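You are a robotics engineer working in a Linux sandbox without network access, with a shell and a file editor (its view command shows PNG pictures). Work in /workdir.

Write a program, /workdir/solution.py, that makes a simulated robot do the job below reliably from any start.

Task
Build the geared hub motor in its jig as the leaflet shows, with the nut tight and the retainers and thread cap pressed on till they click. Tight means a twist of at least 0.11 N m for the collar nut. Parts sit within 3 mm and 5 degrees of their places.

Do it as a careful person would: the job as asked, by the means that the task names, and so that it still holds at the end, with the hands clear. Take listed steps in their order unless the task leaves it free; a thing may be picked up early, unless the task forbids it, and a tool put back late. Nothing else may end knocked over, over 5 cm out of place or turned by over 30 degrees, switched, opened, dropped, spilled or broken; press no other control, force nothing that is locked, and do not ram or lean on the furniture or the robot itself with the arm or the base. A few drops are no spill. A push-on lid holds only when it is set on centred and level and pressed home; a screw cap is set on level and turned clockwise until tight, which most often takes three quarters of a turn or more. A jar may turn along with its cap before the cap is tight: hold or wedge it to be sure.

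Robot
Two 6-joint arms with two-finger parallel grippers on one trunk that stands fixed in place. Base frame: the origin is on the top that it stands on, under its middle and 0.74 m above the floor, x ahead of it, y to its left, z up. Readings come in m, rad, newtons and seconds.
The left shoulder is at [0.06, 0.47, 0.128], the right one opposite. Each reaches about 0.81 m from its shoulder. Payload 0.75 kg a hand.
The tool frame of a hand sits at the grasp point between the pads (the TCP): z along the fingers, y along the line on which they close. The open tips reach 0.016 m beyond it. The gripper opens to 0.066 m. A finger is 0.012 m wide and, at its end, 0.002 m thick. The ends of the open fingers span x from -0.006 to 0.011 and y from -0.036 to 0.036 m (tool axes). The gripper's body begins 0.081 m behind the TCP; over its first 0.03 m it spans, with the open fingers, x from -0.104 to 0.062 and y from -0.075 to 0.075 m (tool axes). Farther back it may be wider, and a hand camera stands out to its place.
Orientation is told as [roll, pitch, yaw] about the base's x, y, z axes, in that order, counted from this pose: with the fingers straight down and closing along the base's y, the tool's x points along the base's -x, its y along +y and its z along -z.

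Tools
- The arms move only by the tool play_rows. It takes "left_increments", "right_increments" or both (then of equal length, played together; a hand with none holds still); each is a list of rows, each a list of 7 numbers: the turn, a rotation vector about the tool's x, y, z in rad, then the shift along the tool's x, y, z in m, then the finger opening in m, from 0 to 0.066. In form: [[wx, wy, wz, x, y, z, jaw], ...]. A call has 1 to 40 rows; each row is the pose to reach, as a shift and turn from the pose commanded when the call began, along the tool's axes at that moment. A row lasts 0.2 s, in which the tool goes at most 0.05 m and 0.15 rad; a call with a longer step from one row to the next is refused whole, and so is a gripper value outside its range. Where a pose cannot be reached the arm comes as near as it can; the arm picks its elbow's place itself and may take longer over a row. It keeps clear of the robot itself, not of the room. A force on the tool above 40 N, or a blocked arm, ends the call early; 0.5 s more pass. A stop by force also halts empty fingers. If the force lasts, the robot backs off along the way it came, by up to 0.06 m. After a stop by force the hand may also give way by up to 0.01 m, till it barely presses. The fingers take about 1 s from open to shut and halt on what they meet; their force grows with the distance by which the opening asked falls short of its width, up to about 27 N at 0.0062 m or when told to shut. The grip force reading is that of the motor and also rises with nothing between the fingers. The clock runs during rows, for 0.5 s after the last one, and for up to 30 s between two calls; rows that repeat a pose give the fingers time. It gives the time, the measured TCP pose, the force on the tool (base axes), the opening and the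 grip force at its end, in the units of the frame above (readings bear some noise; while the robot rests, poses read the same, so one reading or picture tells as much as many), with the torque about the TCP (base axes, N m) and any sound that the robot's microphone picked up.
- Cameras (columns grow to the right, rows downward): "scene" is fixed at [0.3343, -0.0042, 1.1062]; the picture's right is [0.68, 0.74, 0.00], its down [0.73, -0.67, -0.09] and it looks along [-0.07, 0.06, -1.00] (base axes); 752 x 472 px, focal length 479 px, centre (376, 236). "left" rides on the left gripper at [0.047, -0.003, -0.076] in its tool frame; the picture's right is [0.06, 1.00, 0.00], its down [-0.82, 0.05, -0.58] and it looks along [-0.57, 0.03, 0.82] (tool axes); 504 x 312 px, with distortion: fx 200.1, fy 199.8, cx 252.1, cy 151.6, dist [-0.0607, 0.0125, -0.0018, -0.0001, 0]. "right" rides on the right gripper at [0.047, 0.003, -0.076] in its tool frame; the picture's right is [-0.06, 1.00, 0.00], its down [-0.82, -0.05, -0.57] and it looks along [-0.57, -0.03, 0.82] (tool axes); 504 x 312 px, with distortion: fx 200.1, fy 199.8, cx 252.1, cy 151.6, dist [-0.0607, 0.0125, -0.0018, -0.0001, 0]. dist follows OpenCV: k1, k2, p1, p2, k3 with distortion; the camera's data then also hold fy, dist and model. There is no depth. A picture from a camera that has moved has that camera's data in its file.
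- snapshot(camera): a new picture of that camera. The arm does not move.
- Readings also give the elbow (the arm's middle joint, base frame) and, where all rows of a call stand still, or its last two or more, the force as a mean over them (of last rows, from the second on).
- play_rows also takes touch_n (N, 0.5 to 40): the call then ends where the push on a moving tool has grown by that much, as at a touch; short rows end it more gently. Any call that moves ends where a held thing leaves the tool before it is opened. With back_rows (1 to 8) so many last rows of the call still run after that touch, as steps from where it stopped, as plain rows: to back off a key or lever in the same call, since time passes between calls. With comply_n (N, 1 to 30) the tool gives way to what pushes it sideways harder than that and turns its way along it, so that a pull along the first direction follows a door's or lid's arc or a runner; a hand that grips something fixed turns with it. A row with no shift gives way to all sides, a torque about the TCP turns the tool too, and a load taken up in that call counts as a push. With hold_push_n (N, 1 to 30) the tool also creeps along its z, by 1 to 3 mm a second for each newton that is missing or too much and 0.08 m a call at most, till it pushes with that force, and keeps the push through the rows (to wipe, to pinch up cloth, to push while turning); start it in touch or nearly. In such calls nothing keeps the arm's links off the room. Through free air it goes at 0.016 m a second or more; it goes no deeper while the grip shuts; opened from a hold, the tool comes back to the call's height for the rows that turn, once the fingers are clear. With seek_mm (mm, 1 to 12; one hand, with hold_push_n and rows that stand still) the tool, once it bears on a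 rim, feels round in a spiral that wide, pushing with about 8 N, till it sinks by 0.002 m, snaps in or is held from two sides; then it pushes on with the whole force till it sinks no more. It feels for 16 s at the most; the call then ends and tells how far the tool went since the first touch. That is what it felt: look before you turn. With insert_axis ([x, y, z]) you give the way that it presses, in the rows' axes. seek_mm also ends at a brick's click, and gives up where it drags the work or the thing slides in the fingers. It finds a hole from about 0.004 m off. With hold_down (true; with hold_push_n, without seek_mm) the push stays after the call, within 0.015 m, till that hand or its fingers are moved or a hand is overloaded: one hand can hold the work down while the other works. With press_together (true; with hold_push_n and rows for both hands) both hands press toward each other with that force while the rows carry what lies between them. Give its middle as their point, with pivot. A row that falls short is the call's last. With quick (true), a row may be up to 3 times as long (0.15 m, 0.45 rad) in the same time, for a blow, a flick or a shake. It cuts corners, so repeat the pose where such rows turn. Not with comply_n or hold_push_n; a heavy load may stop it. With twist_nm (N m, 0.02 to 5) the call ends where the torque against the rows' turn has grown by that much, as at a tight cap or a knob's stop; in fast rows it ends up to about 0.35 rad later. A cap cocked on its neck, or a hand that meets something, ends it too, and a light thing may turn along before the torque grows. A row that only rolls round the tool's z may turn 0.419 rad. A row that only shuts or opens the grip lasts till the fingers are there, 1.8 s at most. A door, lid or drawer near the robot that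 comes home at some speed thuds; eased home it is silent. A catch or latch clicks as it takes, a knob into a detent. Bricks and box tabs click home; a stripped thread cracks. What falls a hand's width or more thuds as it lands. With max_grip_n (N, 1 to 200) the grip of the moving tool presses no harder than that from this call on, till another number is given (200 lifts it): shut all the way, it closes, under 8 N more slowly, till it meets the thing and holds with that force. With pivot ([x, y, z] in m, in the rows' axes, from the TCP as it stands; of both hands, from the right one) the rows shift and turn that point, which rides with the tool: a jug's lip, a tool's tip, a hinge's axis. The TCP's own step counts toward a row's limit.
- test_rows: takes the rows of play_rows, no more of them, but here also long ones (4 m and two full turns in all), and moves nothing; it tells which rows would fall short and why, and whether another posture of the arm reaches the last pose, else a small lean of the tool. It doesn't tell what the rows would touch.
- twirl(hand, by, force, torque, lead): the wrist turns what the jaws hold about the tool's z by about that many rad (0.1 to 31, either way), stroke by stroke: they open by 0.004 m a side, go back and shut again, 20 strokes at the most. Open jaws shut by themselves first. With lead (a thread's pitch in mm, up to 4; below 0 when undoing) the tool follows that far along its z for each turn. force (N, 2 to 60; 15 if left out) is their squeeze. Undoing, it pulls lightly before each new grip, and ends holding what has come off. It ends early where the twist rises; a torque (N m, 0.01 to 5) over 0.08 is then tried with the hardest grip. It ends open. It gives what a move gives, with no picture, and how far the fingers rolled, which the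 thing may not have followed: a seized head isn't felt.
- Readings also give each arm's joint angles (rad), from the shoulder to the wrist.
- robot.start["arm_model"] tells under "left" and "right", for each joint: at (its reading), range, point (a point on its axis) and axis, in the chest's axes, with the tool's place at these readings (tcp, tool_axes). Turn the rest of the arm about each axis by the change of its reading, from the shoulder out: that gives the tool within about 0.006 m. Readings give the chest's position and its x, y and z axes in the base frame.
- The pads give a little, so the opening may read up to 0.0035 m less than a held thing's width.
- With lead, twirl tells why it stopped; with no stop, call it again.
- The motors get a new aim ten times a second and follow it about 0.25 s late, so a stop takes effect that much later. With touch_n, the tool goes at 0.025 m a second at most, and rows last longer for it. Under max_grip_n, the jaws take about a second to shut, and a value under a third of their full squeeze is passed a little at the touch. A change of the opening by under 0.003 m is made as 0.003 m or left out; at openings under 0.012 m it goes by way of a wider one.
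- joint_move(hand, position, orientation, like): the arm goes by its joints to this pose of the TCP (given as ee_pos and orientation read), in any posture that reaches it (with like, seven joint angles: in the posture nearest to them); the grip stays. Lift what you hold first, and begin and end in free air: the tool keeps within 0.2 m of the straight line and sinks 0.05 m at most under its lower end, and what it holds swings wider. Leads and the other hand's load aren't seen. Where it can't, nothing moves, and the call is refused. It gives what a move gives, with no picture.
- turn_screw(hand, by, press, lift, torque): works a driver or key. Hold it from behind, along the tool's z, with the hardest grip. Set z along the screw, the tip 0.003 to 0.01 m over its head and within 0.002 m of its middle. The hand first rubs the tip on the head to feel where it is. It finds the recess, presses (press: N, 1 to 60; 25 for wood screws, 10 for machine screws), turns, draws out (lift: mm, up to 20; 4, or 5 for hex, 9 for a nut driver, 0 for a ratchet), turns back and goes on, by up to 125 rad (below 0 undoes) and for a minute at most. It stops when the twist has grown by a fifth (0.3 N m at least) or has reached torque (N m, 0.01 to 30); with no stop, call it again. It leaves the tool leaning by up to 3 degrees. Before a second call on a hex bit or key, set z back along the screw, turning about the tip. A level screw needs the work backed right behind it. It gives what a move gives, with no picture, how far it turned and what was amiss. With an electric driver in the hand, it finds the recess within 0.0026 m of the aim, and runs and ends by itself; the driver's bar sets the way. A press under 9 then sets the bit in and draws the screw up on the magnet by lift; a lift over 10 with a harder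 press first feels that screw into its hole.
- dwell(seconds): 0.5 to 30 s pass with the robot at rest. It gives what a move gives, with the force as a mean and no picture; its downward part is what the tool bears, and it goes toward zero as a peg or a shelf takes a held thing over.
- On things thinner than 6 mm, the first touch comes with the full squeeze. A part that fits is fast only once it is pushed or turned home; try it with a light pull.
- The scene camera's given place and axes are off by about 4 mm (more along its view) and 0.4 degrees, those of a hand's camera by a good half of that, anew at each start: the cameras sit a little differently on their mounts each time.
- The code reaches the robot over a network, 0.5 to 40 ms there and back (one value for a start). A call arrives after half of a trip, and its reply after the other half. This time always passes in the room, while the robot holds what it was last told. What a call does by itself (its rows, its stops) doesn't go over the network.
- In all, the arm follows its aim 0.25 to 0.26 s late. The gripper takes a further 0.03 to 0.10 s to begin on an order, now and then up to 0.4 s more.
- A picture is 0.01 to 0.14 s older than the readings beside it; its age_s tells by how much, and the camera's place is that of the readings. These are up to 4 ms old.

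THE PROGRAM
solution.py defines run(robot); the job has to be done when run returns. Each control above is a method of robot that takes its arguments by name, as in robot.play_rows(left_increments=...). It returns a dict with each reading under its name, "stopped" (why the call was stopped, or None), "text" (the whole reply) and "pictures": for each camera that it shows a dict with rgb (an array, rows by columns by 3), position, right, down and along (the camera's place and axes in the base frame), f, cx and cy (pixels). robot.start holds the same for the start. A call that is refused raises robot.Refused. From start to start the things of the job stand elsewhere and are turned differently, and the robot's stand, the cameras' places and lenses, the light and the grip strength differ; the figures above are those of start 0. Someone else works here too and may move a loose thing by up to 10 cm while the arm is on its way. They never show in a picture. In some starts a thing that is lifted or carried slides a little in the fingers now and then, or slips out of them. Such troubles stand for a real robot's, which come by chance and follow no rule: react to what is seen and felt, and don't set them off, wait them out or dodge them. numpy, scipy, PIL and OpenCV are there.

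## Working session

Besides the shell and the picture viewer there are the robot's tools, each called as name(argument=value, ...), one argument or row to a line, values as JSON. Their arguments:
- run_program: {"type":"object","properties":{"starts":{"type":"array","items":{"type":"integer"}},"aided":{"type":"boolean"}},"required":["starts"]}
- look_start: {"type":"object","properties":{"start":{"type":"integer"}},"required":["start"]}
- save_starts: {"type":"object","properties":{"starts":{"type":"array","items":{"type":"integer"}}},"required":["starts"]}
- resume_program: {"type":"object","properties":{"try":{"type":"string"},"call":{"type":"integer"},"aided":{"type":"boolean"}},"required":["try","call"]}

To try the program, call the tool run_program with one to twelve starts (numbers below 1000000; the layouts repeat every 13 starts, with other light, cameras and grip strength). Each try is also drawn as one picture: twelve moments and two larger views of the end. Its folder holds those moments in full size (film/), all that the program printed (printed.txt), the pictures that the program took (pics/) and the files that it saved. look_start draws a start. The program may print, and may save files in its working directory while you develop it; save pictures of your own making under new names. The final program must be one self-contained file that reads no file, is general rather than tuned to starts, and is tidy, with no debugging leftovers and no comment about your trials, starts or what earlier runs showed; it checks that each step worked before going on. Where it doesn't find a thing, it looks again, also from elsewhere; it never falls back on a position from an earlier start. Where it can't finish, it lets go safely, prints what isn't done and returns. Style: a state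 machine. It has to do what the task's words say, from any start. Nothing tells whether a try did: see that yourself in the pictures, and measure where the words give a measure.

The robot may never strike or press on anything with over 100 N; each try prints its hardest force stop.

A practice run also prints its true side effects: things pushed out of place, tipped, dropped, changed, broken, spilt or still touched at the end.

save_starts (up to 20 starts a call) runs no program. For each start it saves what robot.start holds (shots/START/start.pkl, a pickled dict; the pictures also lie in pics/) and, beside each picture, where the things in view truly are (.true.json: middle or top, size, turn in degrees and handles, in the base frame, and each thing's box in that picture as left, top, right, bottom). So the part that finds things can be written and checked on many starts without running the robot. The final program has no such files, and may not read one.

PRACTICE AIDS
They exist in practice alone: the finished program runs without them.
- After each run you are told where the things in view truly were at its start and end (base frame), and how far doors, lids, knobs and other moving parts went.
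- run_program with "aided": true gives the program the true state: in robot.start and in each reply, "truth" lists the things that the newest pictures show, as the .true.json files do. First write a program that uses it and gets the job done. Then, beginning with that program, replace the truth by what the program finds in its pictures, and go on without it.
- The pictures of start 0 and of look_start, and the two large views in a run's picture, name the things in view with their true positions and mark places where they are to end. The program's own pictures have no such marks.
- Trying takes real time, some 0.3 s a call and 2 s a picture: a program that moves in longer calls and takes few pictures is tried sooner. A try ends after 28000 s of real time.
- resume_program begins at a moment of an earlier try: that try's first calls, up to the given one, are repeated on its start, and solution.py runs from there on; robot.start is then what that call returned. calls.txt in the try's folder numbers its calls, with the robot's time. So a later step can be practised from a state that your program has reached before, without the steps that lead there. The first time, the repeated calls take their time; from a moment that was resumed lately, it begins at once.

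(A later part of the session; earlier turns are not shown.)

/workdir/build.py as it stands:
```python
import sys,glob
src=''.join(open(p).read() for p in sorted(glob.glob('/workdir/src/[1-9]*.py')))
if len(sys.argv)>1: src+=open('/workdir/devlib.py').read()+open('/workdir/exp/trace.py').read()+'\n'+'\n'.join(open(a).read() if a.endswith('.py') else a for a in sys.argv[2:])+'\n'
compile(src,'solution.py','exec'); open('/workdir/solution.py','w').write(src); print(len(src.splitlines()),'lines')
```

```bash
cd /workdir && cat src/80_plan.py src/37_find.py src/35_shapes.py
```

```text
# ---------------------------------------------------------------- choosing an arm and a grip

TURNS = np.arange(0, 360, 15)
HOVER = 12 * MM
NUT_AXIS = np.array([1.0, -0.4, 16]) * MM
SPOTS = level_grid((0.14, -0.38), (0.35, 0.39), 0.04, 0.0).reshape(-1, 3)


@dataclass
class Seat:
    """Where a step takes a part: a frame that rides on its base, with z along the way in."""
    step: Step
    base: Part
    place: Pose

    @property
    def pose(self):
        return self.base.pose @ self.place

    def at(self, z):
        """The frame on the seat's axis at a height."""
        return self.pose @ Pose(UP * (z - self.pose.p[2]))

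    def miss(self, point):
        """How far a point lies from the seat's axis."""
        return np.linalg.norm(self.pose.local(point)[:2])


@dataclass
class Plan:
    """A way to take a part to a seat: the part's pose in the hand, and its turn on the seat."""
    merit: float
    arm: Arm
    part: Part
    hold: Pose
    seat: Seat
    spin: float

    @property
    def grasp(self):
        return self.part.stand @ self.hold.inverse()

    def hand(self, z, twist=0.0):
        """The hand's pose that has the part's underside at a height on the seat's axis."""
        return self.seat.at(z) @ upright((0, 0, 0), self.spin + twist) @ self.hold.inverse()


def opening(kind):
    return min(OPEN, (GRIPS[kind].width + GRIPS[kind].spare) * MM)


def holds_of(part):
    """The poses in the hand to try for a part, each with a cost: by lean, and by side if it is gripped by its wall."""
    grip = GRIPS[part.kind]
    height = max(grip.height * MM, 1.2 * MM - part.pose.p[2])
    for lean, side in itertools.product(grip.leans, (1, -1) if grip.offset else (1,)):
        ahead = (part.shape.height - height) / 2 * np.tan(lean * DEG) if grip.offset else 0
        tips = np.array([ahead, side * grip.offset * MM, height + TIP[0] * abs(np.sin(lean * DEG))])
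        hand = hand_at(tips, attitude(0, lean * DEG, -side * grip.roll * DEG))
        yield hand.inverse(), 0.015 * abs(lean - grip.leans[0])


def merit_of(arm, poses, posts, width, weight=0.0, slack=1.0):
    """How well an arm can take its hand through poses: room for the hand, and an easy posture. Minus infinity if it cannot."""
    if not all(arm.spans(pose, slack) for pose in poses):
        return -np.inf
    cloud = hand_balls(width)
    margin = 1.2 * MM + 0.045 * np.linalg.norm(cloud[:, [0, 2]] - TIP[[0, 2]], axis=1)
    rooms = np.full(len(cloud), 2.0)
    for pose in poses[::-1]:
        rooms = np.minimum(rooms, gaps(cloud, pose, posts) / margin)
        if rooms.min() < 0.7 * slack:
            return -np.inf
    postures = [arm.posture(pose, posts, slack, weight) for pose in (poses[0], poses[-1])]
    foot = arm.foot_gap(poses[-1])
    if any(q is None for q in postures) or foot < -0.008:
        return -np.inf
    q = postures[0]
    stretch = np.linalg.norm(poses[0].apply(WRIST) - arm.shoulder)
    strain = (0.1 * abs(q[5]) + 0.25 * abs(q[3]) + 0.6 * max(0.9 - q[4], 0)
              + 80 * max(FOOT_GAP - foot, 0) + 15 * max(stretch - 0.57, 0) + 0.8 * max(arm.burden(q, weight) - 8.5, 0))
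    return 0.7 * (rooms.min() + rooms[cloud[:, 2] < 0.009].min()) - strain


class Planner:
    """Chooses arms, grips and turns from what the cell knows."""

    def __init__(self, cell):
        self.cell = cell
        self.barred = []

    def merits(self, arm, hold, frames, posts, width, every=15, **limits):
        """For each turn of a held part about its axis, the merit of taking it through some frames."""
        merits = np.full(len(TURNS), -np.inf)
        for n in np.flatnonzero(TURNS % every == 0):
            poses = [frame @ upright((0, 0, 0), TURNS[n] * DEG) @ hold.inverse() for frame in frames]
            merits[n] = merit_of(arm, poses, posts, width, **limits)
            merits[n] -= sum(strides(poses[-1], pose, 0.03, 35 * DEG) < 1 for pose in self.barred)
        return merits

    def seats(self, step):
        """The free seats of a step."""
        base = self.cell.having(step.base, Status.FITTED)[-1]
        if step.base == "carrier":
            filled = [part.pose.p for part in self.cell.having(step.kind, Status.FITTED)]
            frames = [pin for pin in base.pins() if all(np.linalg.norm((pin.p - point)[:2]) > 0.02 for point in filled)]
        elif step.kind == "axle":
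            frames = [upright(base.pose.p, yaw_of(self.cell.having("jig")[0].pose))]
        elif step.kind == "carrier":
            gears = np.mean([gear.pose.p for gear in self.cell.having("gear")], 0)
            arm = min(self.cell.arms.values(), key=lambda arm: np.linalg.norm(arm.shoulder - gears))
            frames = [base.pose @ upright((0, 0, 0), arm.bearing(base.pose.p) + np.pi - yaw_of(base.pose))]
        else:
            frames = [base.pose]
        return [Seat(step, base, base.pose.inverse() @ frame @ Pose(UP * (step.seat * MM - frame.p[2]))) for frame in frames]

    def lift(self, part):
        """How far a part has to rise to be free."""
        on_axle = any(np.linalg.norm(axle.pose.local(part.pose.p)[:2]) < 0.01 for axle in self.cell.having("axle", Status.FITTED))
        return max(GRIPS[part.kind].lift * MM, on_axle * (AXLE_TOP * MM + HOVER - part.pose.p[2]))

    def takes(self, arm, hold, part):
        posts = np.array([*self.cell.posts(part), *part.pin_posts()])
        frames = [raised(part.stand, self.lift(part)), part.stand]
        return self.merits(arm, hold, frames, posts, opening(part.kind), GRIPS[part.kind].facets, weight=GRIPS[part.kind].weight)

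    def puts(self, arm, hold, seat, slack=1.0):
        kind, frames = seat.step.kind, [seat.at(z) for z in np.linspace(seat.step.entry * MM + HOVER, seat.step.let_go * MM, 3)]
        return self.merits(arm, hold, frames, self.cell.posts(), opening(kind), weight=GRIPS[kind].weight, slack=slack)

    def plans(self, parts, seats):
        """The best plan, if there is one, for each pair of a part and a seat."""
        best, keyed = {}, (TURNS[:, None] - TURNS) % GRIPS[parts[0].kind].period == 0
        for arm, (hold, cost) in itertools.product(self.cell.arms.values(), holds_of(parts[0])):
            takes = [self.takes(arm, hold, part) for part in parts]
            if np.max(takes) == -np.inf:
                continue
            puts = [self.puts(arm, hold, seat) for seat in seats]
            for (i, take), (j, put) in itertools.product(enumerate(takes), enumerate(puts)):
                merits = np.where(keyed, np.minimum(take[:, None], put) + 0.3 * (take[:, None] + put) - cost, -np.inf)
                a, b = TURNS[list(np.unravel_index(merits.argmax(), merits.shape))] * DEG
                if merits.max() > (best[i, j].merit if (i, j) in best else -np.inf):
                    best[i, j] = Plan(merits.max(), arm, parts[i], hold @ upright((0, 0, 0), -a), seats[j], b - a)
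        return best

    def direct(self, step):
        """The plan for a step. Where there are several parts and seats, the hardest pair of their best matching goes first."""
        parts, seats = self.cell.having(step.kind, Status.LOOSE), self.seats(step)
        best = self.plans(parts, seats)
        places = np.arange(max(len(parts), len(seats))) % len(seats)
        matchings = [sorted((best[pair] for pair in enumerate(order) if pair in best), key=lambda plan: plan.merit)
                     for order in itertools.permutations(places)]
        chosen = max(matchings, key=lambda plans: (len(plans), sum(-np.exp(-plan.merit) for plan in plans)))
        return chosen[0] if chosen else None

    def detour(self, step, part, held=None):
        """A plan that sets a part down where it can be taken to its seat from: at its home, or on a free spot."""
        jig, posts = self.cell.having("jig")[0], self.cell.posts(part)
        room = gaps_aside(*SPOTS[:, :2].T, posts).min(0) - part.shape.radius
        spots = sorted(SPOTS[room > 0.02], key=lambda spot: np.linalg.norm(spot - part.pose.p) + np.linalg.norm(spot - jig.pose.p))
        spots = [part.home, *(upright(spot, yaw_of(part.home)) for spot in spots if part.kind != "axle")]
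        for spot, drop in itertools.product(spots, (0, 4, 8) if held else (0,)):
            z = spot.p[2] / MM
            seat = Seat(Step(part.kind, "bench", PEG_TOP if z > 1 else z + drop, z + drop, z + drop + 3, z), jig, jig.pose.inverse() @ spot)
            if held:
                plan = Plan(0, held.arm, part, held.hold, seat, 0.0)
                plan = plan if self.turn_anew(plan) else None
            else:
                plan = self.plans([part], [seat]).get((0, 0))
            if plan and self.plans([Part(part.kind, spot)], self.seats(step)):
                return plan
        return None

    def turn_anew(self, plan):
        """Choose the held part's turn on its seat again, for the hold that it now has."""
        merits = self.puts(plan.arm, plan.hold @ upright((0, 0, 0), -plan.spin), plan.seat, 0.4)
        merits = np.where(TURNS % GRIPS[plan.part.kind].period == 0, merits + 0.5 * (TURNS == 0), -np.inf)
        plan.spin += TURNS[merits.argmax()] * DEG
        return merits.max() > -np.inf

    def prod(self, part, floor, clear):
        """An arm, and the part's top in its hand as the fingertips press on it: upright, with one of them on its high side."""
        grip, options = GRIPS[part.kind], []
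        frames = [Pose(at_height(part.top, z)) for z in (clear, (clear + floor) / 2, floor)]
        posts = np.array([row for row in self.cell.posts(part) if row[2] > floor + 1 * MM or np.linalg.norm(row[:2] - part.top[:2]) > 0.07])
        slope = part.pose.R[:, 2] / DEG
        for arm, lean in itertools.product(self.cell.arms.values(), (0, 10, -10, 20, -20, 30)):
            hold = hand_at(np.array([0, grip.offset * MM, 0]), attitude(0, lean * DEG), TIP + [TIP[0] * np.sign(lean), 0, 0]).inverse()
            for angle, merit in zip(TURNS, self.merits(arm, hold, frames, posts, grip.prod * MM)):
                turned = hold @ upright((0, 0, 0), -angle * DEG)
                cost = 0.12 * abs(lean) + 0.2 * abs(slope @ heading(angle * DEG))
                options.append((merit - cost - 0.05 * strides(arm.pose, frames[0] @ turned.inverse(), 0.05, 1), arm, turned))
        merit, arm, hold = max(options, key=lambda option: option[0])
        if merit == -np.inf:
            raise Setback(f"no arm can press on the {part.kind}")
        self.barred.append(frames[-1] @ hold.inverse())
        return arm, hold

    def wrench(self, nut):
        """The arm that can best stand upright over the nut."""
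        def merit(arm):
            poses = [hand_at(nut.top + UP * rise, attitude(arm.bearing(nut.top)), NUT_AXIS) for rise in (0.015, -0.008)]
            return merit_of(arm, poses, self.cell.posts(nut), opening("nut"))

        arm = max(self.cell.arms.values(), key=merit)
        if merit(arm) == -np.inf:
            raise Setback("no arm can stand upright over the nut")
        return arm


# ---------------------------------------------------------------- finding things by their colours

BENCH_COLOUR = np.array([0.61, 1.0, 0.765])
SEARCH_PITCH = 1.5 * MM
TINTS = ("bench", "pale", "dark", "black", "red", "copper", "yellow", "blue")

# For each thing: the height of its top face, and rings (radius, tint) on and around that face; in mm.
LOOKS = {
    "jig": (42, [(28, "black"), (54, "yellow"), (61, "yellow"), (11, "pale")]),
    "shell": (82, [(54, "black"), (59, "black"), (64, "black"), (80, "bench")]),
    "bell": (27, [(17, "yellow"), (26, "yellow"), (35, "yellow")]),
    "drive cover": (8, [(5, "dark"), (26, "pale"), (42, "pale"), (54, "pale"), (63, "bench")]),
    "top cover": (8, [(28, "blue"), (42, "blue"), (53, "blue"), (63, "bench")]),
    "carrier": (8, [(15, "pale"), (26, "pale"), (38, "pale"), (47, "bench")]),
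    "stator": (20, [(17, "dark"), (25, "copper"), (30, "copper"), (46, "bench")]),
    "washer on stand": (-6, [(8, "pale"), (15, "pale"), (21, "pale"), (38, "bench")]),
    "gear": (12, [(2, "dark"), (12, "pale"), (15, "pale"), (23, "bench")]),
    "bearing": (8, [(3, "dark"), (11, "red"), (21, "bench")]),
    "seal": (8, [(9, "black"), (12, "black"), (15, "black"), (24, "bench")]),
    "washer": (4, [(4, "not pale"), (9, "pale"), (13, "pale"), (19, "bench")]),
    "nut": (12, [(2, "dark"), (8, "pale"), (18, "bench")]),
    "spacer": (12, [(2, "dark"), (8, "yellow"), (16, "bench")]),
    "cap": (12, [(2, "not dark"), (2, "yellow"), (6.5, "yellow"), (15, "bench")]),
    "retainer": (8, [(1.5, "red"), (4.5, "red"), (12, "bench")]),
}


def ramp(value, low, high):
    return np.clip((value - low) / (high - low), 0, 1)


def tints_of(view):
    """How much each pixel has of each tint, with the bench top as the reference for light and colour cast."""
    colour = view.smooth() * (BENCH_COLOUR / view.bench_colour).astype(np.float32)
    light = colour.max(-1)
    r, g, b = np.moveaxis(colour / (light[..., None] + 1e-3), -1, 0)
    dark = ramp(light, 0.8, 0.55)
    return np.stack([ramp(g - r, 0.1, 0.25) * ramp(g - b, 0, 0.12),
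                     ramp(np.minimum(r, b), 0.68, 0.82) * ramp(g, 0.8, 0.88) * ramp(light, 0.55, 0.8),
                     dark,
                     dark * ramp(g - r, 0.25, 0.12) * ramp(b, 0.55, 0.75),
                     ramp(r - g, 0.1, 0.28) * ramp(g - b, 0.25, 0.15) * ramp(light, 0.5, 0.8),
                     ramp(r - g, 0.15, 0.35) * ramp(g - b, 0.05, 0.15),
                     ramp(g - b, 0.12, 0.3) * ramp(r - g, -0.18, -0.05) * ramp(r - g, 0.42, 0.32) * ramp(light, 0.4, 0.65),
                     ramp(b - r, 0.25, 0.45) * ramp(b - g, 0.05, 0.2)], -1)


class TintMap:
    """The tints that some views show at each place of a part of the bench, on any level."""

    def __init__(self, views, low=BENCH_LOW, high=BENCH_HIGH):
        self.views, self.low, self.high, self.levels = views, low, high, {}

    def level(self, z):
        if z not in self.levels:
            grid = level_grid(self.low, self.high, SEARCH_PITCH, z * MM).astype(np.float32)
            total, weights = np.zeros(grid.shape[:2] + (len(TINTS),), np.float32), np.zeros(grid.shape[:2], np.float32)
            for view in self.views:
                above = view.pose.p[2] - z * MM
                first, last = (np.clip((view.pose.p[:2] + side * 1.5 * above - self.low) / SEARCH_PITCH, 0, None).astype(int)
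                               for side in (-1, 1))
                window = slice(first[0], last[0]), slice(first[1], last[1])
                points = grid[window]
                if points.size:
                    distance = np.linalg.norm(points - view.pose.p, axis=-1)
                    weight = view.sees(points) * (above / distance) ** 6 * (0.2 / distance) ** 2
                    tints = tints_of(view)
                    total[window] += weight[..., None] * sample(tints, view.pixels(points))
                    weights[window] += weight
            self.levels[z] = total / (weights[..., None] + 1e-9), (weights > 0).astype(np.float32)
        return self.levels[z]

    def likeness(self, look, base):
        """For each place, how well the rings of a thing's look match there, from 0 to 1."""
        top, rings = LOOKS[look]
        tints, seen = self.level(top + base)
        logs = []
        for radius, name in rings:
            tint = tints[..., TINTS.index(name.split()[-1])]
            steps = np.arange(-int(radius / 1.5) - 1, int(radius / 1.5) + 2) * SEARCH_PITCH / MM
            ring = ramp(np.abs(np.hypot(steps[:, None], steps) - radius), 1.5, 0).astype(np.float32)
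            share, known = (cv2.filter2D(image, -1, ring / ring.sum(), borderType=cv2.BORDER_CONSTANT)
                            for image in (seen - tint if name.startswith("not") else tint, seen))
            logs.append(np.log(np.clip(share / np.maximum(known, 0.5), 0.01, 0.8) / 0.8 * (0.9 + 0.1 * share)))
        return np.exp(0.5 * np.min(logs, 0) + 0.5 * np.mean(logs, 0))

    def places(self, look, base, count):
        """The most likely places of a thing that rests at some height, with their likeness."""
        likeness = cv2.GaussianBlur(self.likeness(look, base), (0, 0), 0.8)
        found = []
        for _ in range(count):
            row, column = np.unravel_index(likeness.argmax(), likeness.shape)
            found.append((at_height(self.low + SEARCH_PITCH * np.array([row, column]), base * MM), likeness[row, column]))
            cv2.circle(likeness, (int(column), int(row)), int(LOOKS[look][1][-1][0] / 1.5), 0, -1)
        return found

    def palest_way(self, centre, near, far, z):
        """The heading in which a strip that leads away from a point is palest."""
        angles = np.arange(360) * DEG
        strips = [[centre + distance * heading(angle) + aside * heading(angle + np.pi / 2) for distance in np.linspace(near, far, 12)
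                   for aside in (-0.024, -0.018, 0.018, 0.024)] for angle in angles]
        cells = (np.array(strips)[..., :2] - self.low) / SEARCH_PITCH
        pale = sample(self.level(z)[0][..., TINTS.index("pale")].copy(), cells[..., ::-1]).mean(1)
        return angles[np.argmax(sum(np.roll(pale, n) for n in range(-5, 6)))]


# ---------------------------------------------------------------- the parts' shapes (mm, from the middle of the underside)

ANY = np.zeros(3)
LIGHT = np.array([1, 1, 1]) / 3
PALE = np.array([0.6, 0, 0.4])
RED = np.array([0.7, -0.5, -0.2])
YELLOW = np.array([0.6, 0.1, -0.7])
BLUE = np.array([-0.2, -0.5, 0.7])


def circle(radius, z, inside, centre=(0, 0)):
    """A level circle; inside is the colour that grows across it towards its middle."""
    angles = np.linspace(0, 2 * np.pi, 8 if radius < 2 else 24 if radius < 6.5 else 48 if radius < 25 else 90, endpoint=False)
    out = np.c_[np.cos(angles), np.sin(angles), 0 * angles]
    return Outline((radius * out + [*centre, z]) * MM, np.cross(UP, out), -inside)


def polygon(sides, across, z, inside):
    """A level regular polygon with one flat facing y."""
    corners = [heading((2 * n - 1) * np.pi / sides + np.pi / 2) * across / 2 / np.cos(np.pi / sides) + UP * z
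               for n in range(sides + 1)]
    return Outline.join([segment((0.85 * a + 0.15 * b) * MM, (0.15 * a + 0.85 * b) * MM, 7 + int(across / 10), -inside)
                         for a, b in zip(corners, corners[1:])])


class Shape:
    """Tubes (bore, radius, bottom, top) that make up a body, its edges, and flanks and rims that show only as a silhouette."""

    def __init__(self, tubes, edges, flanks=(), rims=()):
        self.tubes = np.array(tubes, float) * MM
        self.edges, self.flanks, self.rims = Outline.join(edges), flanks, rims
        self.radius, self.height = self.tubes[:, 1].max(), self.tubes[:, 3].max()

    def hides(self, points, eye):
        """Which of the points lie behind the body; all in the body's own axes."""
        bore, radius, bottom, top = (self.tubes + np.array([1, -1, 1, -1]) * 0.2 * MM).T[..., None]
        way = unit(eye - points) + 1e-9
        first, last = np.maximum(np.sort([(z - points[:, 2]) / way[:, 2] for z in (bottom, top)], 0), 0.7 * MM)
        nearest = np.clip(-(points * way)[:, :2].sum(1) / (way[:, :2] ** 2).sum(1), first, last)
        r = np.linalg.norm(points[:, :2] + np.array([nearest, first, last])[..., None] * way[:, :2], axis=-1)
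        return ((last > first) & (r[0] < radius) & (r.max(0) > bore)).any(0)

    def outline(self, view, pose):
        eye = pose.local(view.pose.p)
        pieces = [self.edges] + [rim.only(((eye - rim.points) * rim.points)[:, :2].sum(1) < 0) for rim in self.rims]
        for radius, bottom, top, inside, *centre in self.flanks:
            middle = np.array([*(centre or (0, 0)), 0]) * MM
            gap = (eye - middle)[:2]
            if np.linalg.norm(gap) > 2 * radius * MM:
                for side in (-1, 1):
                    foot = middle + radius * MM * heading(
                        np.arctan2(gap[1], gap[0]) + side * np.arccos(radius * MM / np.linalg.norm(gap)))
                    ends = [foot + UP * bottom * MM, foot + UP * top * MM][::side]
                    pieces.append(segment(*ends, int(np.clip((top - bottom) / 1.5, 4, 30)), -inside))
        outline = Outline.join(pieces)
        outline = outline.only(view.sees(pose.apply(outline.points)))
        return outline.only(~self.hides(outline.points, eye))


PIN_CIRCLE, PIN_TOP = 30.0, 29.0
PINS = [PIN_CIRCLE * heading(n * 120 * DEG)[:2] for n in range(3)]

SHAPES = {
    "jig": Shape([(48, 65.4, 32, 40), (57.4, 65.4, 40, 44), (0, 13.5, 8, 38)],
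                 [circle(48, 39.9, -YELLOW), circle(48, 32, -YELLOW), circle(65.4, 43.6, YELLOW), circle(65.4, 32.2, YELLOW),
                  polygon(4, 27.8, 38.3, LIGHT), polygon(4, 14.7, 38.3, -LIGHT), polygon(4, 151, 7, -LIGHT)]),
    "drive cover": Shape([(9, 57, 0, 5), (9, 50.8, 5, 9.8), (16.1, 20.5, 9.8, 18)],
                         [circle(56.8, 4.8, PALE), circle(9.1, 9.8, -PALE), circle(20.6, 17.8, ANY)]),
    "bearing": Shape([(6.2, 16, 0, 10)],
                     [circle(9.3, 9.8, -RED), circle(12.9, 9.8, RED), circle(15.3, 9.8, PALE)]),
    "axle": Shape([(0, 6, 0, 186), (0, 8.5, 48, 51)],
                  [circle(8.4, 50.7, -LIGHT), circle(8.4, 48.3, -LIGHT), circle(4.4, 186, ANY)],
                  [(5.9, 30, 45, ANY), (5.9, 55, 105, ANY), (5.9, 107, 157, ANY), (5.9, 160, 183, ANY)]),
    "carrier": Shape([(6.1, 42, 0, 10), (6.1, 8, 10, 38)],
                     [circle(42, 9.1, ANY), circle(18.9, 10, -LIGHT), circle(20.6, 10, LIGHT), circle(6.1, 37.8, -LIGHT)]
                     + [circle(3.7, PIN_TOP - 1, LIGHT, pin) for pin in PINS],
                     [(3.8, 13, 26, ANY, *pin) for pin in PINS]),
    "gear": Shape([(4, 17, 0, 12)],
                  [circle(7.1, 12, LIGHT), circle(9.4, 12, -LIGHT), circle(5.1, 12, -LIGHT), circle(17.4, 12, PALE)]),
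    "retainer": Shape([(0, 7, 0.7, 8.3), (0, 6, 0, 9)],
                      [circle(5.8, 9.3, ANY), circle(6.7, 0.7, RED)], [(7, 1, 8, RED)], [circle(6.9, 8.4, RED)]),
    "bell": Shape([(8.8, 14, 0, 22), (8.8, 45, 22, 25), (36, 42, 26, 49), (42, 45, 26, 50)],
                  [circle(41.2, 50.1, -YELLOW), circle(38.8, 49.3, -LIGHT), circle(8, 25.2, -YELLOW)], rims=[circle(44.4, 50.7, YELLOW)]),
    "stator": Shape([(6.1, 37, 5, 20), (6.1, 13, 0, 36.5)],
                    [circle(12.8, 36.4, LIGHT), circle(6.2, 37.6, -LIGHT), circle(37.2, 4.9, -LIGHT)], rims=[circle(37.1, 20.5, -LIGHT)]),
    "shell": Shape([(52, 57, 0, 91), (57, 67, 79, 82), (57, 67, 9, 12), (48.5, 52, 27, 42)],
                   [circle(66.85, 81, -LIGHT), circle(66.85, 10, -LIGHT), circle(56.8, 90.8, LIGHT), circle(52.2, 91, -LIGHT),
                    circle(51.5, 1.5, LIGHT), circle(48.4, 26.5, -LIGHT)]
                   + [circle(1.3, 82, LIGHT, 62 * heading(n * 20 * DEG)[:2]) for n in range(18)], [(57, 16, 74, -LIGHT)]),
    "top cover": Shape([(13.7, 57, 0, 5), (16, 20.5, 6, 15.5)],
                       [circle(57.1, 5, BLUE), circle(17.5, 15.7, -LIGHT), circle(14, 0.5, ANY)]),
    "seal": Shape([(6, 18, 0.5, 8)],
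                  [circle(17.9, 0.5, -LIGHT), circle(6.1, 1, LIGHT)], [(18, 1, 7.5, -LIGHT)], [circle(17.9, 7.8, -LIGHT)]),
    "spacer": Shape([(6.2, 10, 0, 14)],
                    [circle(9.9, 13.9, YELLOW), circle(6.4, 13.5, -YELLOW)], [(10, 1, 12, YELLOW)]),
    "washer": Shape([(6.9, 15, 0, 4)],
                    [circle(14.6, 4.1, ANY), circle(7.1, 4.1, -LIGHT)]),
    "nut": Shape([(5.5, 12, 0, 2.5), (5.5, 10.5, 2.5, 13.5)],
                 [polygon(6, 19.7, 13.5, PALE), polygon(6, 10.8, 13.6, -PALE), circle(11.5, 1, ANY)]),
    "cap": Shape([(0, 8.9, 1.9, 13), (0, 8, 0, 14)],
                 [circle(7.9, 14.3, ANY), circle(8.9, 1.9, YELLOW)], [(9, 2, 12, YELLOW)], [circle(8.7, 13, YELLOW)]),
}
```

```bash
cd /workdir && python build.py dev exp/drop.py && time python t30.py 5 10 2>&1 | tail -20
```

```text
2543 lines
5 25s driv r-0 m4.5 T6.8/8.3|bell r-40 m3.9|stat l-0 m4.2 T7.5/8.6|shel l-0 m4.3 T2.4/8.5
10 25s bell r-40 m4.0|stat l20 m3.8 T7.8/8.6|top  l-0 m4.2 T5.1/8.3
real	0m51.122s
user	0m50.370s
sys	0m0.322s
```

run_program(
  starts=[48,1,2,3,4,5,6,7,8,10],
  aided=true,
)

```text
start 48: the program ran to its end; ended at 7 s after 3 calls; force stops 0; side effects: none; picture: runs/055_start48/film.png
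truly, at the start (base frame, m): drive cover middle [0.294, -0.217, 0.009], turned 94.0 degrees; sealed bearing middle [0.186, -0.222, 0.005], turned 97.0 degrees; long axle middle [0.065, -0.335, 0.101], turned 90.0 degrees; planet carrier middle [0.28, -0.354, 0.019], turned 99.0 degrees; planet gear middle [0.179, -0.289, 0.006], turned 96.0 degrees; planet gear middle [0.157, -0.346, 0.006], turned 79.0 degrees; planet gear middle [0.265, -0.453, 0.006], turned 57.0 degrees; rotor bell middle [0.065, -0.25, 0.034], turned 90.0 degrees; small stator middle [0.284, 0.085, 0.019], turned 86.0 degrees; hub shell middle [0.033, 0.14, 0.046], turned 89.0 degrees; top cover middle [0.304, 0.206, 0.008], turned 92.0 degrees; sealed bearing middle [0.169, 0.126, 0.005], turned 114.0 degrees; dust seal middle [0.163, 0.213, 0.005], turned 122.0 degrees; brass spacer middle [0.071, 0.27, 0.007], turned 105.0 degrees; thick washer middle [0.2, 0.325, 0.016], turned 90.0 degrees; gear retainer middle [0.304, -0.12, 0.005], turned 127.0 degrees
truly, at the end (base frame, m): drive cover middle [0.294, -0.217, 0.009], turned 94.0 degrees; sealed bearing middle [0.186, -0.222, 0.005], turned 97.0 degrees; long axle middle [0.065, -0.335, 0.101], turned 90.0 degrees; planet carrier middle [0.28, -0.354, 0.019], turned 99.0 degrees; planet gear middle [0.179, -0.289, 0.006], turned 96.0 degrees; planet gear middle [0.157, -0.346, 0.006], turned 79.0 degrees; planet gear middle [0.265, -0.453, 0.006], turned 57.0 degrees; rotor bell middle [0.065, -0.25, 0.034], turned 90.0 degrees; small stator middle [0.284, 0.085, 0.019], turned 86.0 degrees; hub shell middle [0.033, 0.14, 0.046], turned 89.0 degrees; top cover middle [0.304, 0.206, 0.008], turned 92.0 degrees; sealed bearing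 middle [0.169, 0.126, 0.005], turned 114.0 degrees; dust seal middle [0.163, 0.213, 0.005], turned 122.0 degrees; brass spacer middle [0.071, 0.27, 0.007], turned 105.0 degrees; thick washer middle [0.2, 0.325, 0.016], turned 90.0 degrees; gear retainer middle [0.304, -0.12, 0.005], turned 127.0 degrees
1:] + path[-1:])
    ~~~~~~~~~~~^^^^^^^^^^^^^^^^^^^^^^
  File "solution.py", line 1126, in follow
    self.play(aims)
    ~~~~~~~~~^^^^^^
  File "solution.py", line 2425, in play
    try: _play(self,aims,**k)
         ~~~~~^^^^^^^^^^^^^^^
  File "solution.py", line 1112, in play
    raise Setback(f"the {self.hand} arm was stopped: {self.reply['stopped']}")
<run_path>.Setback: the left arm was stopped: stopped in row 16 (left hand): the arm was blocked; the commanded pose is now the measured one

calls 3 real 6 cpu 1 mem 90 0surv:BLOCK

start 1: the program ran to its end; ended at 673 s after 363 calls; force stops 1, the hardest at 56 N; side effects: none; picture: runs/055_start1/film.png
truly, at the start (base frame, m): drive cover middle [0.277, -0.144, 0.009], turned 92.0 degrees; sealed bearing middle [0.056, -0.065, 0.005], turned 90.0 degrees; long axle middle [0.065, -0.235, 0.101], turned 90.0 degrees; planet carrier middle [0.315, -0.28, 0.019], turned 111.0 degrees; planet gear middle [0.159, -0.161, 0.006], turned 62.0 degrees; planet gear middle [0.172, -0.229, 0.006], turned 60.0 degrees; planet gear middle [0.125, -0.311, 0.006], turned 98.0 degrees; rotor bell middle [0.065, -0.15, 0.034], turned 90.0 degrees; small stator middle [0.32, 0.188, 0.019], turned 105.0 degrees; hub shell middle [0.035, 0.194, 0.046], turned 72.0 degrees; top cover middle [0.303, 0.323, 0.008], turned 88.0 degrees; sealed bearing middle [0.169, 0.23, 0.005], turned 123.0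 degrees; dust seal middle [0.168, 0.371, 0.005], turned 100.0 degrees; brass spacer middle [0.108, 0.358, 0.007], turned 97.0 degrees; thick washer middle [0.2, 0.425, 0.016], turned 90.0 degrees; gear retainer middle [0.361, 0.022, 0.005], turned 87.0 degrees
truly, at the end (base frame, m): drive cover middle [0.277, -0.144, 0.009], turned 92.0 degrees; sealed bearing middle [0.056, -0.065, 0.005], turned 90.0 degrees; long axle middle [0.111, -0.113, 0.015], turned 169.0 degrees; planet carrier middle [0.315, -0.28, 0.019], turned 111.0 degrees; planet gear middle [0.157, 0.007, 0.016], turned -43.0 degrees; planet gear middle [0.182, -0.073, 0.006], turned 68.0 degrees; planet gear middle [0.125, -0.311, 0.006], turned 98.0 degrees; rotor bell middle [0.126, -0.186, 0.027], turned 140.0 degrees; small stator middle [0.195, 0.049, 0.06], turned 74.0 degrees; hub shell middle [0.049, 0.247, 0.046], turned 72.0 degrees; top cover middle [0.303, 0.323, 0.008], turned 88.0 degrees; sealed bearing middle [0.153, 0.07, 0.024], turned 139.0 degrees; dust seal middle [0.175, 0.071, 0.025], turned -104.0 degrees; brass spacer middle [0.108, 0.358, 0.007], turned 97.0 degrees; thick washer middle [0.273, 0.286, 0.008], turned 52.0 degrees; gear retainer middle [0.319, 0.036, 0.005], turned 96.0 degrees
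calls 363 real 981 cpu 140 mem 337

start 2: the program ran to its end; ended at 654 s after 319 calls; force stops 0; side effects: none; picture: runs/055_start2/film.png
truly, at the start (base frame, m): drive cover middle [0.313, -0.159, 0.009], turned 92.0 degrees; sealed bearing middle [0.052, -0.112, 0.005], turned 92.0 degrees; long axle middle [0.065, -0.285, 0.101], turned 90.0 degrees; planet carrier middle [0.306, -0.351, 0.019], turned 68.0 degrees; planet gear middle [0.199, -0.331, 0.006], turned 76.0 degrees; rotor bell middle [0.065, -0.2, 0.034], turned 90.0 degrees; small stator middle [0.336, 0.155, 0.019], turned 105.0 degrees; hub shell middle [0.018, 0.166, 0.046], turned 110.0 degrees; top cover middle [0.293, 0.292, 0.008], turned 92.0 degrees; sealed bearing middle [0.235, 0.128, 0.005], turned 56.0 degrees; dust seal middle [0.173, 0.242, 0.005], turned 102.0 degrees; brass spacer middle [-0.016, 0.288, 0.007], turned 105.0 degrees; thick washer middle [0.2, 0.375, 0.016], turned 90.0 degrees; gear retainer middle [0.345, -0.019, 0.005], turned 102.0 degrees; gear retainer middle [0.306, -0.066, 0.005], turned 112.0 degrees; gear retainer middle [0.337, 0.038, 0.005], turned 92.0 degrees
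truly, at the end (base frame, m): 
calls 319 real 924 cpu 127 mem 340

start 3: the program ran to its end; ended at 649 s after 333 calls; force stops 0; side effects: none; picture: runs/055_start3/film.png
truly, at the start (base frame, m): drive cover middle [0.299, -0.14, 0.009], turned 96.0 degrees; sealed bearing middle [0.156, -0.081, 0.005], turned 109.0 degrees; long axle middle [0.065, -0.235, 0.101], turned 90.0 degrees; planet carrier middle [0.324, -0.304, 0.019], turned 101.0 degrees; planet gear middle [0.154, -0.163, 0.006], turned 94.0 degrees; planet gear middle [0.146, -0.247, 0.006], turned 104.0 degrees; planet gear middle [0.068, -0.314, 0.006], turned 81.0 degrees; rotor bell middle [0.065, -0.15, 0.034], turned 90.0 degrees; small stator middle [0.317, 0.183, 0.019], turned 77.0 degrees; hub shell middle [0.022, 0.229, 0.046], turned 85.0 degrees; top cover middle [0.312, 0.321, 0.008], turned 98.0 degrees; sealed bearing middle [0.144, 0.219, 0.005], turned 106.0 degrees; dust seal middle [0.146, 0.283, 0.005], turned 85.0 degrees; brass spacer middle [0.125, 0.337, 0.007], turned 74.0 degrees; thick washer middle [0.2, 0.425, 0.016], turned 90.0 degrees; gear retainer middle [0.362, 0.026, 0.005], turned 109.0 degrees
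truly, at the end (base frame, m): 
calls 333 real 970 cpu 135 mem 352

start 4: the program ran to its end; ended at 625 s after 322 calls; force stops 0; side effects: none; picture: runs/055_start4/film.png
truly, at the start (base frame, m): drive cover middle [0.329, -0.217, 0.009], turned 87.0 degrees; sealed bearing middle [0.236, -0.151, 0.005], turned 96.0 degrees; long axle middle [0.115, -0.285, 0.101], turned 90.0 degrees; planet carrier middle [0.343, -0.372, 0.019], turned 64.0 degrees; planet gear middle [0.22, -0.225, 0.006], turned 122.0 degrees; planet gear middle [0.228, -0.288, 0.006], turned 83.0 degrees; planet gear middle [0.169, -0.387, 0.006], turned 82.0 degrees; rotor bell middle [0.115, -0.2, 0.034], turned 90.0 degrees; small stator middle [0.352, 0.104, 0.019], turned 89.0 degrees; hub shell middle [0.062, 0.16, 0.046], turned 95.0 degrees; top cover middle [0.351, 0.282, 0.008], turned 102.0 degrees; sealed bearing middle [0.269, 0.111, 0.005], turned 87.0 degrees; dust seal middle [0.105, 0.3, 0.005], turned 91.0 degrees; brass spacer middle [0.204, 0.165, 0.007], turned 83.0 degrees; thick washer middle [0.25, 0.375, 0.016], turned 90.0 degrees; gear retainer middle [0.332, -0.094, 0.005], turned 76.0 degrees
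truly, at the end (base frame, m): 
calls 322 real 867 cpu 122 mem 343

start 5: the program ran to its end; ended at 642 s after 338 calls; force stops 0; side effects: none; picture: runs/055_start5/film.png
truly, at the start (base frame, m): drive cover middle [0.311, -0.124, 0.009], turned 79.0 degrees; planet carrier middle [0.342, -0.267, 0.019], turned 90.0 degrees; planet gear middle [0.183, -0.151, 0.006], turned 57.0 degrees; planet gear middle [0.18, -0.22, 0.006], turned 120.0 degrees; planet gear middle [0.229, -0.298, 0.006], turned 70.0 degrees; rotor bell middle [0.065, -0.15, 0.034], turned 90.0 degrees; small stator middle [0.317, 0.181, 0.019], turned 103.0 degrees; hub shell middle [0.047, 0.225, 0.046], turned 108.0 degrees; top cover middle [0.296, 0.323, 0.008], turned 83.0 degrees; sealed bearing middle [0.187, 0.223, 0.005], turned 108.0 degrees; dust seal middle [0.17, 0.368, 0.005], turned 86.0 degrees; brass spacer middle [0.179, 0.281, 0.007], turned 95.0 degrees; thick washer middle [0.2, 0.425, 0.016], turned 90.0 degrees; gear retainer middle [0.219, -0.1, 0.005], turned 93.0 degrees; gear retainer middle [0.347, 0.105, 0.005], turned 54.0 degrees; gear retainer middle [0.294, 0.108, 0.005], turned 104.0 degrees
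truly, at the end (base frame, m): drive cover middle [0.311, -0.124, 0.009], turned 79.0 degrees; sealed bearing middle [0.159, -0.073, 0.005], turned 90.0 degrees; long axle middle [0.065, -0.235, 0.101], turned 90.0 degrees; planet carrier middle [0.342, -0.267, 0.019], turned 90.0 degrees; planet gear middle [0.185, -0.08, 0.012], turned 51.0 degrees; planet gear middle [0.18, -0.22, 0.006], turned 120.0 degrees; planet gear middle [0.24, -0.252, 0.006], turned 72.0 degrees; rotor bell middle [0.128, -0.113, 0.027], turned -5.0 degrees; small stator middle [0.289, 0.128, 0.019], turned 91.0 degrees; hub shell middle [0.047, 0.225, 0.046], turned 108.0 degrees; top cover middle [0.296, 0.323, 0.008], turned 83.0 degrees; sealed bearing middle [0.189, 0.204, 0.005], turned 107.0 degrees; dust seal middle [0.21, 0.266, 0.005], turned 79.0 degrees; brass spacer middle [0.187, 0.154, 0.007], turned 70.0 degrees; thick washer middle [0.263, 0.276, 0.007], turned 51.0 degrees; gear retainer middle [0.215, -0.067, 0.005], turned 89.0 degrees
calls 338 real 927 cpu 131 mem 346

start 6: the program ran to its end; ended at 675 s after 338 calls; force stops 0; side effects: none; picture: runs/055_start6/film.png
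truly, at the start (base frame, m): drive cover middle [0.288, -0.176, 0.009], turned 98.0 degrees; sealed bearing middle [0.155, -0.162, 0.005], turned 82.0 degrees; long axle middle [0.065, -0.285, 0.101], turned 90.0 degrees; planet carrier middle [0.301, -0.304, 0.019], turned 87.0 degrees; planet gear middle [0.18, -0.222, 0.006], turned 87.0 degrees; planet gear middle [0.215, -0.283, 0.006], turned 80.0 degrees; planet gear middle [0.249, -0.391, 0.006], turned 109.0 degrees; rotor bell middle [0.065, -0.2, 0.034], turned 90.0 degrees; small stator middle [0.322, 0.105, 0.019], turned 84.0 degrees; hub shell middle [0.006, 0.179, 0.046], turned 71.0 degrees; top cover middle [0.279, 0.258, 0.008], turned 93.0 degrees; sealed bearing middle [0.19, 0.134, 0.005], turned 63.0 degrees; dust seal middle [0.181, 0.232, 0.005], turned 108.0 degrees; brass spacer middle [0.041, 0.308, 0.007], turned 81.0 degrees; thick washer middle [0.2, 0.375, 0.016], turned 90.0 degrees; gear retainer middle [0.305, -0.056, 0.005], turned 86.0 degrees
truly, at the end (base frame, m): 
calls 338 real 931 cpu 133 mem 346

start 7: the program ran to its end; ended at 727 s after 362 calls; force stops 0; side effects: none; picture: runs/055_start7/film.png
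truly, at the start (base frame, m): drive cover middle [0.291, -0.172, 0.009], turned 78.0 degrees; sealed bearing middle [0.142, -0.071, 0.005], turned 87.0 degrees; long axle middle [0.065, -0.235, 0.101], turned 90.0 degrees; planet carrier middle [0.306, -0.302, 0.019], turned 90.0 degrees; planet gear middle [0.172, -0.134, 0.006], turned 104.0 degrees; planet gear middle [0.172, -0.21, 0.006], turned 113.0 degrees; planet gear middle [0.166, -0.296, 0.006], turned 130.0 degrees; rotor bell middle [0.065, -0.15, 0.034], turned 90.0 degrees; small stator middle [0.33, 0.154, 0.019], turned 89.0 degrees; hub shell middle [0.016, 0.147, 0.046], turned 76.0 degrees; top cover middle [0.32, 0.304, 0.008], turned 91.0 degrees; sealed bearing middle [0.176, 0.157, 0.005], turned 98.0 degrees; dust seal middle [0.178, 0.266, 0.005], turned 57.0 degrees; brass spacer middle [-0.005, 0.325, 0.007], turned 118.0 degrees; thick washer middle [0.2, 0.425, 0.016], turned 90.0 degrees; gear retainer middle [0.329, -0.071, 0.005], turned 123.0 degrees
truly, at the end (base frame, m): drive cover middle [0.291, -0.172, 0.009], turned 78.0 degrees; sealed bearing middle [0.142, -0.071, 0.005], turned 87.0 degrees; long axle middle [0.065, -0.235, 0.101], turned 74.0 degrees; planet carrier middle [0.311, -0.215, 0.03], turned 141.0 degrees; planet gear middle [0.179, -0.057, 0.006], turned 102.0 degrees; planet gear middle [0.153, 0.009, 0.028], turned -20.0 degrees; planet gear middle [0.166, -0.296, 0.006], turned 130.0 degrees; rotor bell middle [0.118, -0.161, 0.027], turned 94.0 degrees; small stator middle [0.33, 0.154, 0.019], turned 89.0 degrees; hub shell middle [0.016, 0.147, 0.046], turned 76.0 degrees; top cover middle [0.32, 0.304, 0.008], turned 91.0 degrees; sealed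 bearing middle [0.144, 0.074, 0.015], turned 17.0 degrees; dust seal middle [0.19, 0.221, 0.005], turned 52.0 degrees; brass spacer middle [0.04, 0.052, 0.01], turned 103.0 degrees; thick washer middle [0.247, 0.175, 0.002], turned 40.0 degrees; gear retainer middle [0.271, -0.046, 0.005], turned 73.0 degrees
calls 362 real 993 cpu 140 mem 359

start 8: the program ran to its end; ended at 703 s after 354 calls; force stops 0; side effects: none; picture: runs/055_start8/film.png
truly, at the start (base frame, m): drive cover middle [0.302, -0.142, 0.009], turned 74.0 degrees; sealed bearing middle [0.176, -0.073, 0.005], turned 85.0 degrees; long axle middle [0.065, -0.235, 0.101], turned 90.0 degrees; planet carrier middle [0.281, -0.313, 0.019], turned 76.0 degrees; planet gear middle [0.171, -0.174, 0.006], turned 105.0 degrees; planet gear middle [0.154, -0.251, 0.006], turned 78.0 degrees; planet gear middle [0.156, -0.31, 0.006], turned 86.0 degrees; rotor bell middle [0.065, -0.15, 0.034], turned 90.0 degrees; small stator middle [0.296, 0.191, 0.019], turned 98.0 degrees; hub shell middle [-0.007, 0.168, 0.046], turned 90.0 degrees; top cover middle [0.304, 0.332, 0.008], turned 87.0 degrees; sealed bearing middle [0.158, 0.227, 0.005], turned 122.0 degrees; dust seal middle [0.173, 0.303, 0.005], turned 117.0 degrees; brass spacer middle [0.059, 0.305, 0.007], turned 59.0 degrees; thick washer middle [0.2, 0.425, 0.016], turned 90.0 degrees; gear retainer middle [0.335, -0.019, 0.005], turned 50.0 degrees
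truly, at the end (base frame, m): drive cover middle [0.302, -0.142, 0.009], turned 74.0 degrees; sealed bearing middle [0.206, -0.057, 0.005], turned 120.0 degrees; long axle middle [0.219, -0.151, 0.016], turned -98.0 degrees; planet carrier middle [0.281, -0.313, 0.019], turned 76.0 degrees; planet gear middle [0.177, -0.13, 0.006], turned 105.0 degrees; planet gear middle [0.154, -0.251, 0.006], turned 78.0 degrees; planet gear middle [0.189, -0.168, 0.006], turned 90.0 degrees; rotor bell middle [0.102, -0.107, 0.03], turned -26.0 degrees; small stator middle [0.281, 0.165, 0.019], turned 93.0 degrees; hub shell middle [-0.007, 0.168, 0.046], turned 90.0 degrees; top cover middle [0.304, 0.332, 0.008], turned 87.0 degrees; sealed bearing middle [0.158, 0.227, 0.005], turned 122.0 degrees; dust seal middle [0.19, 0.151, 0.005], turned 106.0 degrees; brass spacer middle [0.047, 0.243, 0.01], turned 172.0 degrees; thick washer middle [0.258, 0.307, 0.008], turned 58.0 degrees; gear retainer middle [0.302, 0.005, 0.005], turned 98.0 degrees
calls 354 real 1008 cpu 139 mem 346

start 10: the program ran to its end; ended at 675 s after 334 calls; force stops 0; side effects: none; picture: runs/055_start10/film.png
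truly, at the start (base frame, m): drive cover middle [0.282, -0.17, 0.009], turned 96.0 degrees; sealed bearing middle [0.182, -0.129, 0.005], turned 70.0 degrees; long axle middle [0.065, -0.285, 0.101], turned 90.0 degrees; planet carrier middle [0.276, -0.32, 0.019], turned 74.0 degrees; planet gear middle [0.159, -0.194, 0.006], turned 92.0 degrees; planet gear middle [0.128, -0.34, 0.006], turned 113.0 degrees; planet gear middle [0.183, -0.417, 0.006], turned 71.0 degrees; rotor bell middle [0.065, -0.2, 0.034], turned 90.0 degrees; small stator middle [0.322, 0.11, 0.019], turned 75.0 degrees; hub shell middle [0.101, 0.179, 0.046], turned 93.0 degrees; top cover middle [0.31, 0.277, 0.008], turned 82.0 degrees; sealed bearing middle [0.232, 0.108, 0.005], turned 61.0 degrees; dust seal middle [0.098, 0.322, 0.005], turned 97.0 degrees; brass spacer middle [0.216, 0.249, 0.007], turned 85.0 degrees; thick washer middle [0.2, 0.375, 0.016], turned 90.0 degrees; gear retainer middle [0.341, -0.041, 0.005], turned 79.0 degrees
truly, at the end (base frame, m): drive cover middle [0.282, -0.17, 0.009], turned 96.0 degrees; sealed bearing middle [0.161, -0.035, 0.026], turned 136.0 degrees; long axle middle [0.069, -0.285, 0.101], turned 88.0 degrees; planet carrier middle [0.201, -0.144, 0.02], turned 66.0 degrees; planet gear middle [0.161, -0.158, 0.006], turned 104.0 degrees; planet gear middle [0.135, -0.321, 0.006], turned 112.0 degrees; planet gear middle [0.183, -0.417, 0.006], turned 71.0 degrees; rotor bell middle [0.056, -0.185, 0.034], turned -86.0 degrees; small stator middle [0.322, 0.11, 0.019], turned 75.0 degrees; hub shell middle [0.101, 0.179, 0.046], turned 93.0 degrees; top cover middle [0.31, 0.277, 0.008], turned 82.0 degrees; sealed bearing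 middle [0.232, 0.108, 0.005], turned 61.0 degrees; dust seal middle [0.099, 0.319, 0.005], turned 81.0 degrees; brass spacer middle [0.186, 0.315, 0.007], turned 86.0 degrees; thick washer middle [0.246, 0.187, 0.002], turned 73.0 degrees; gear retainer middle [0.192, -0.013, 0.015], turned 71.0 degrees
calls 334 real 904 cpu 132 mem 348
```

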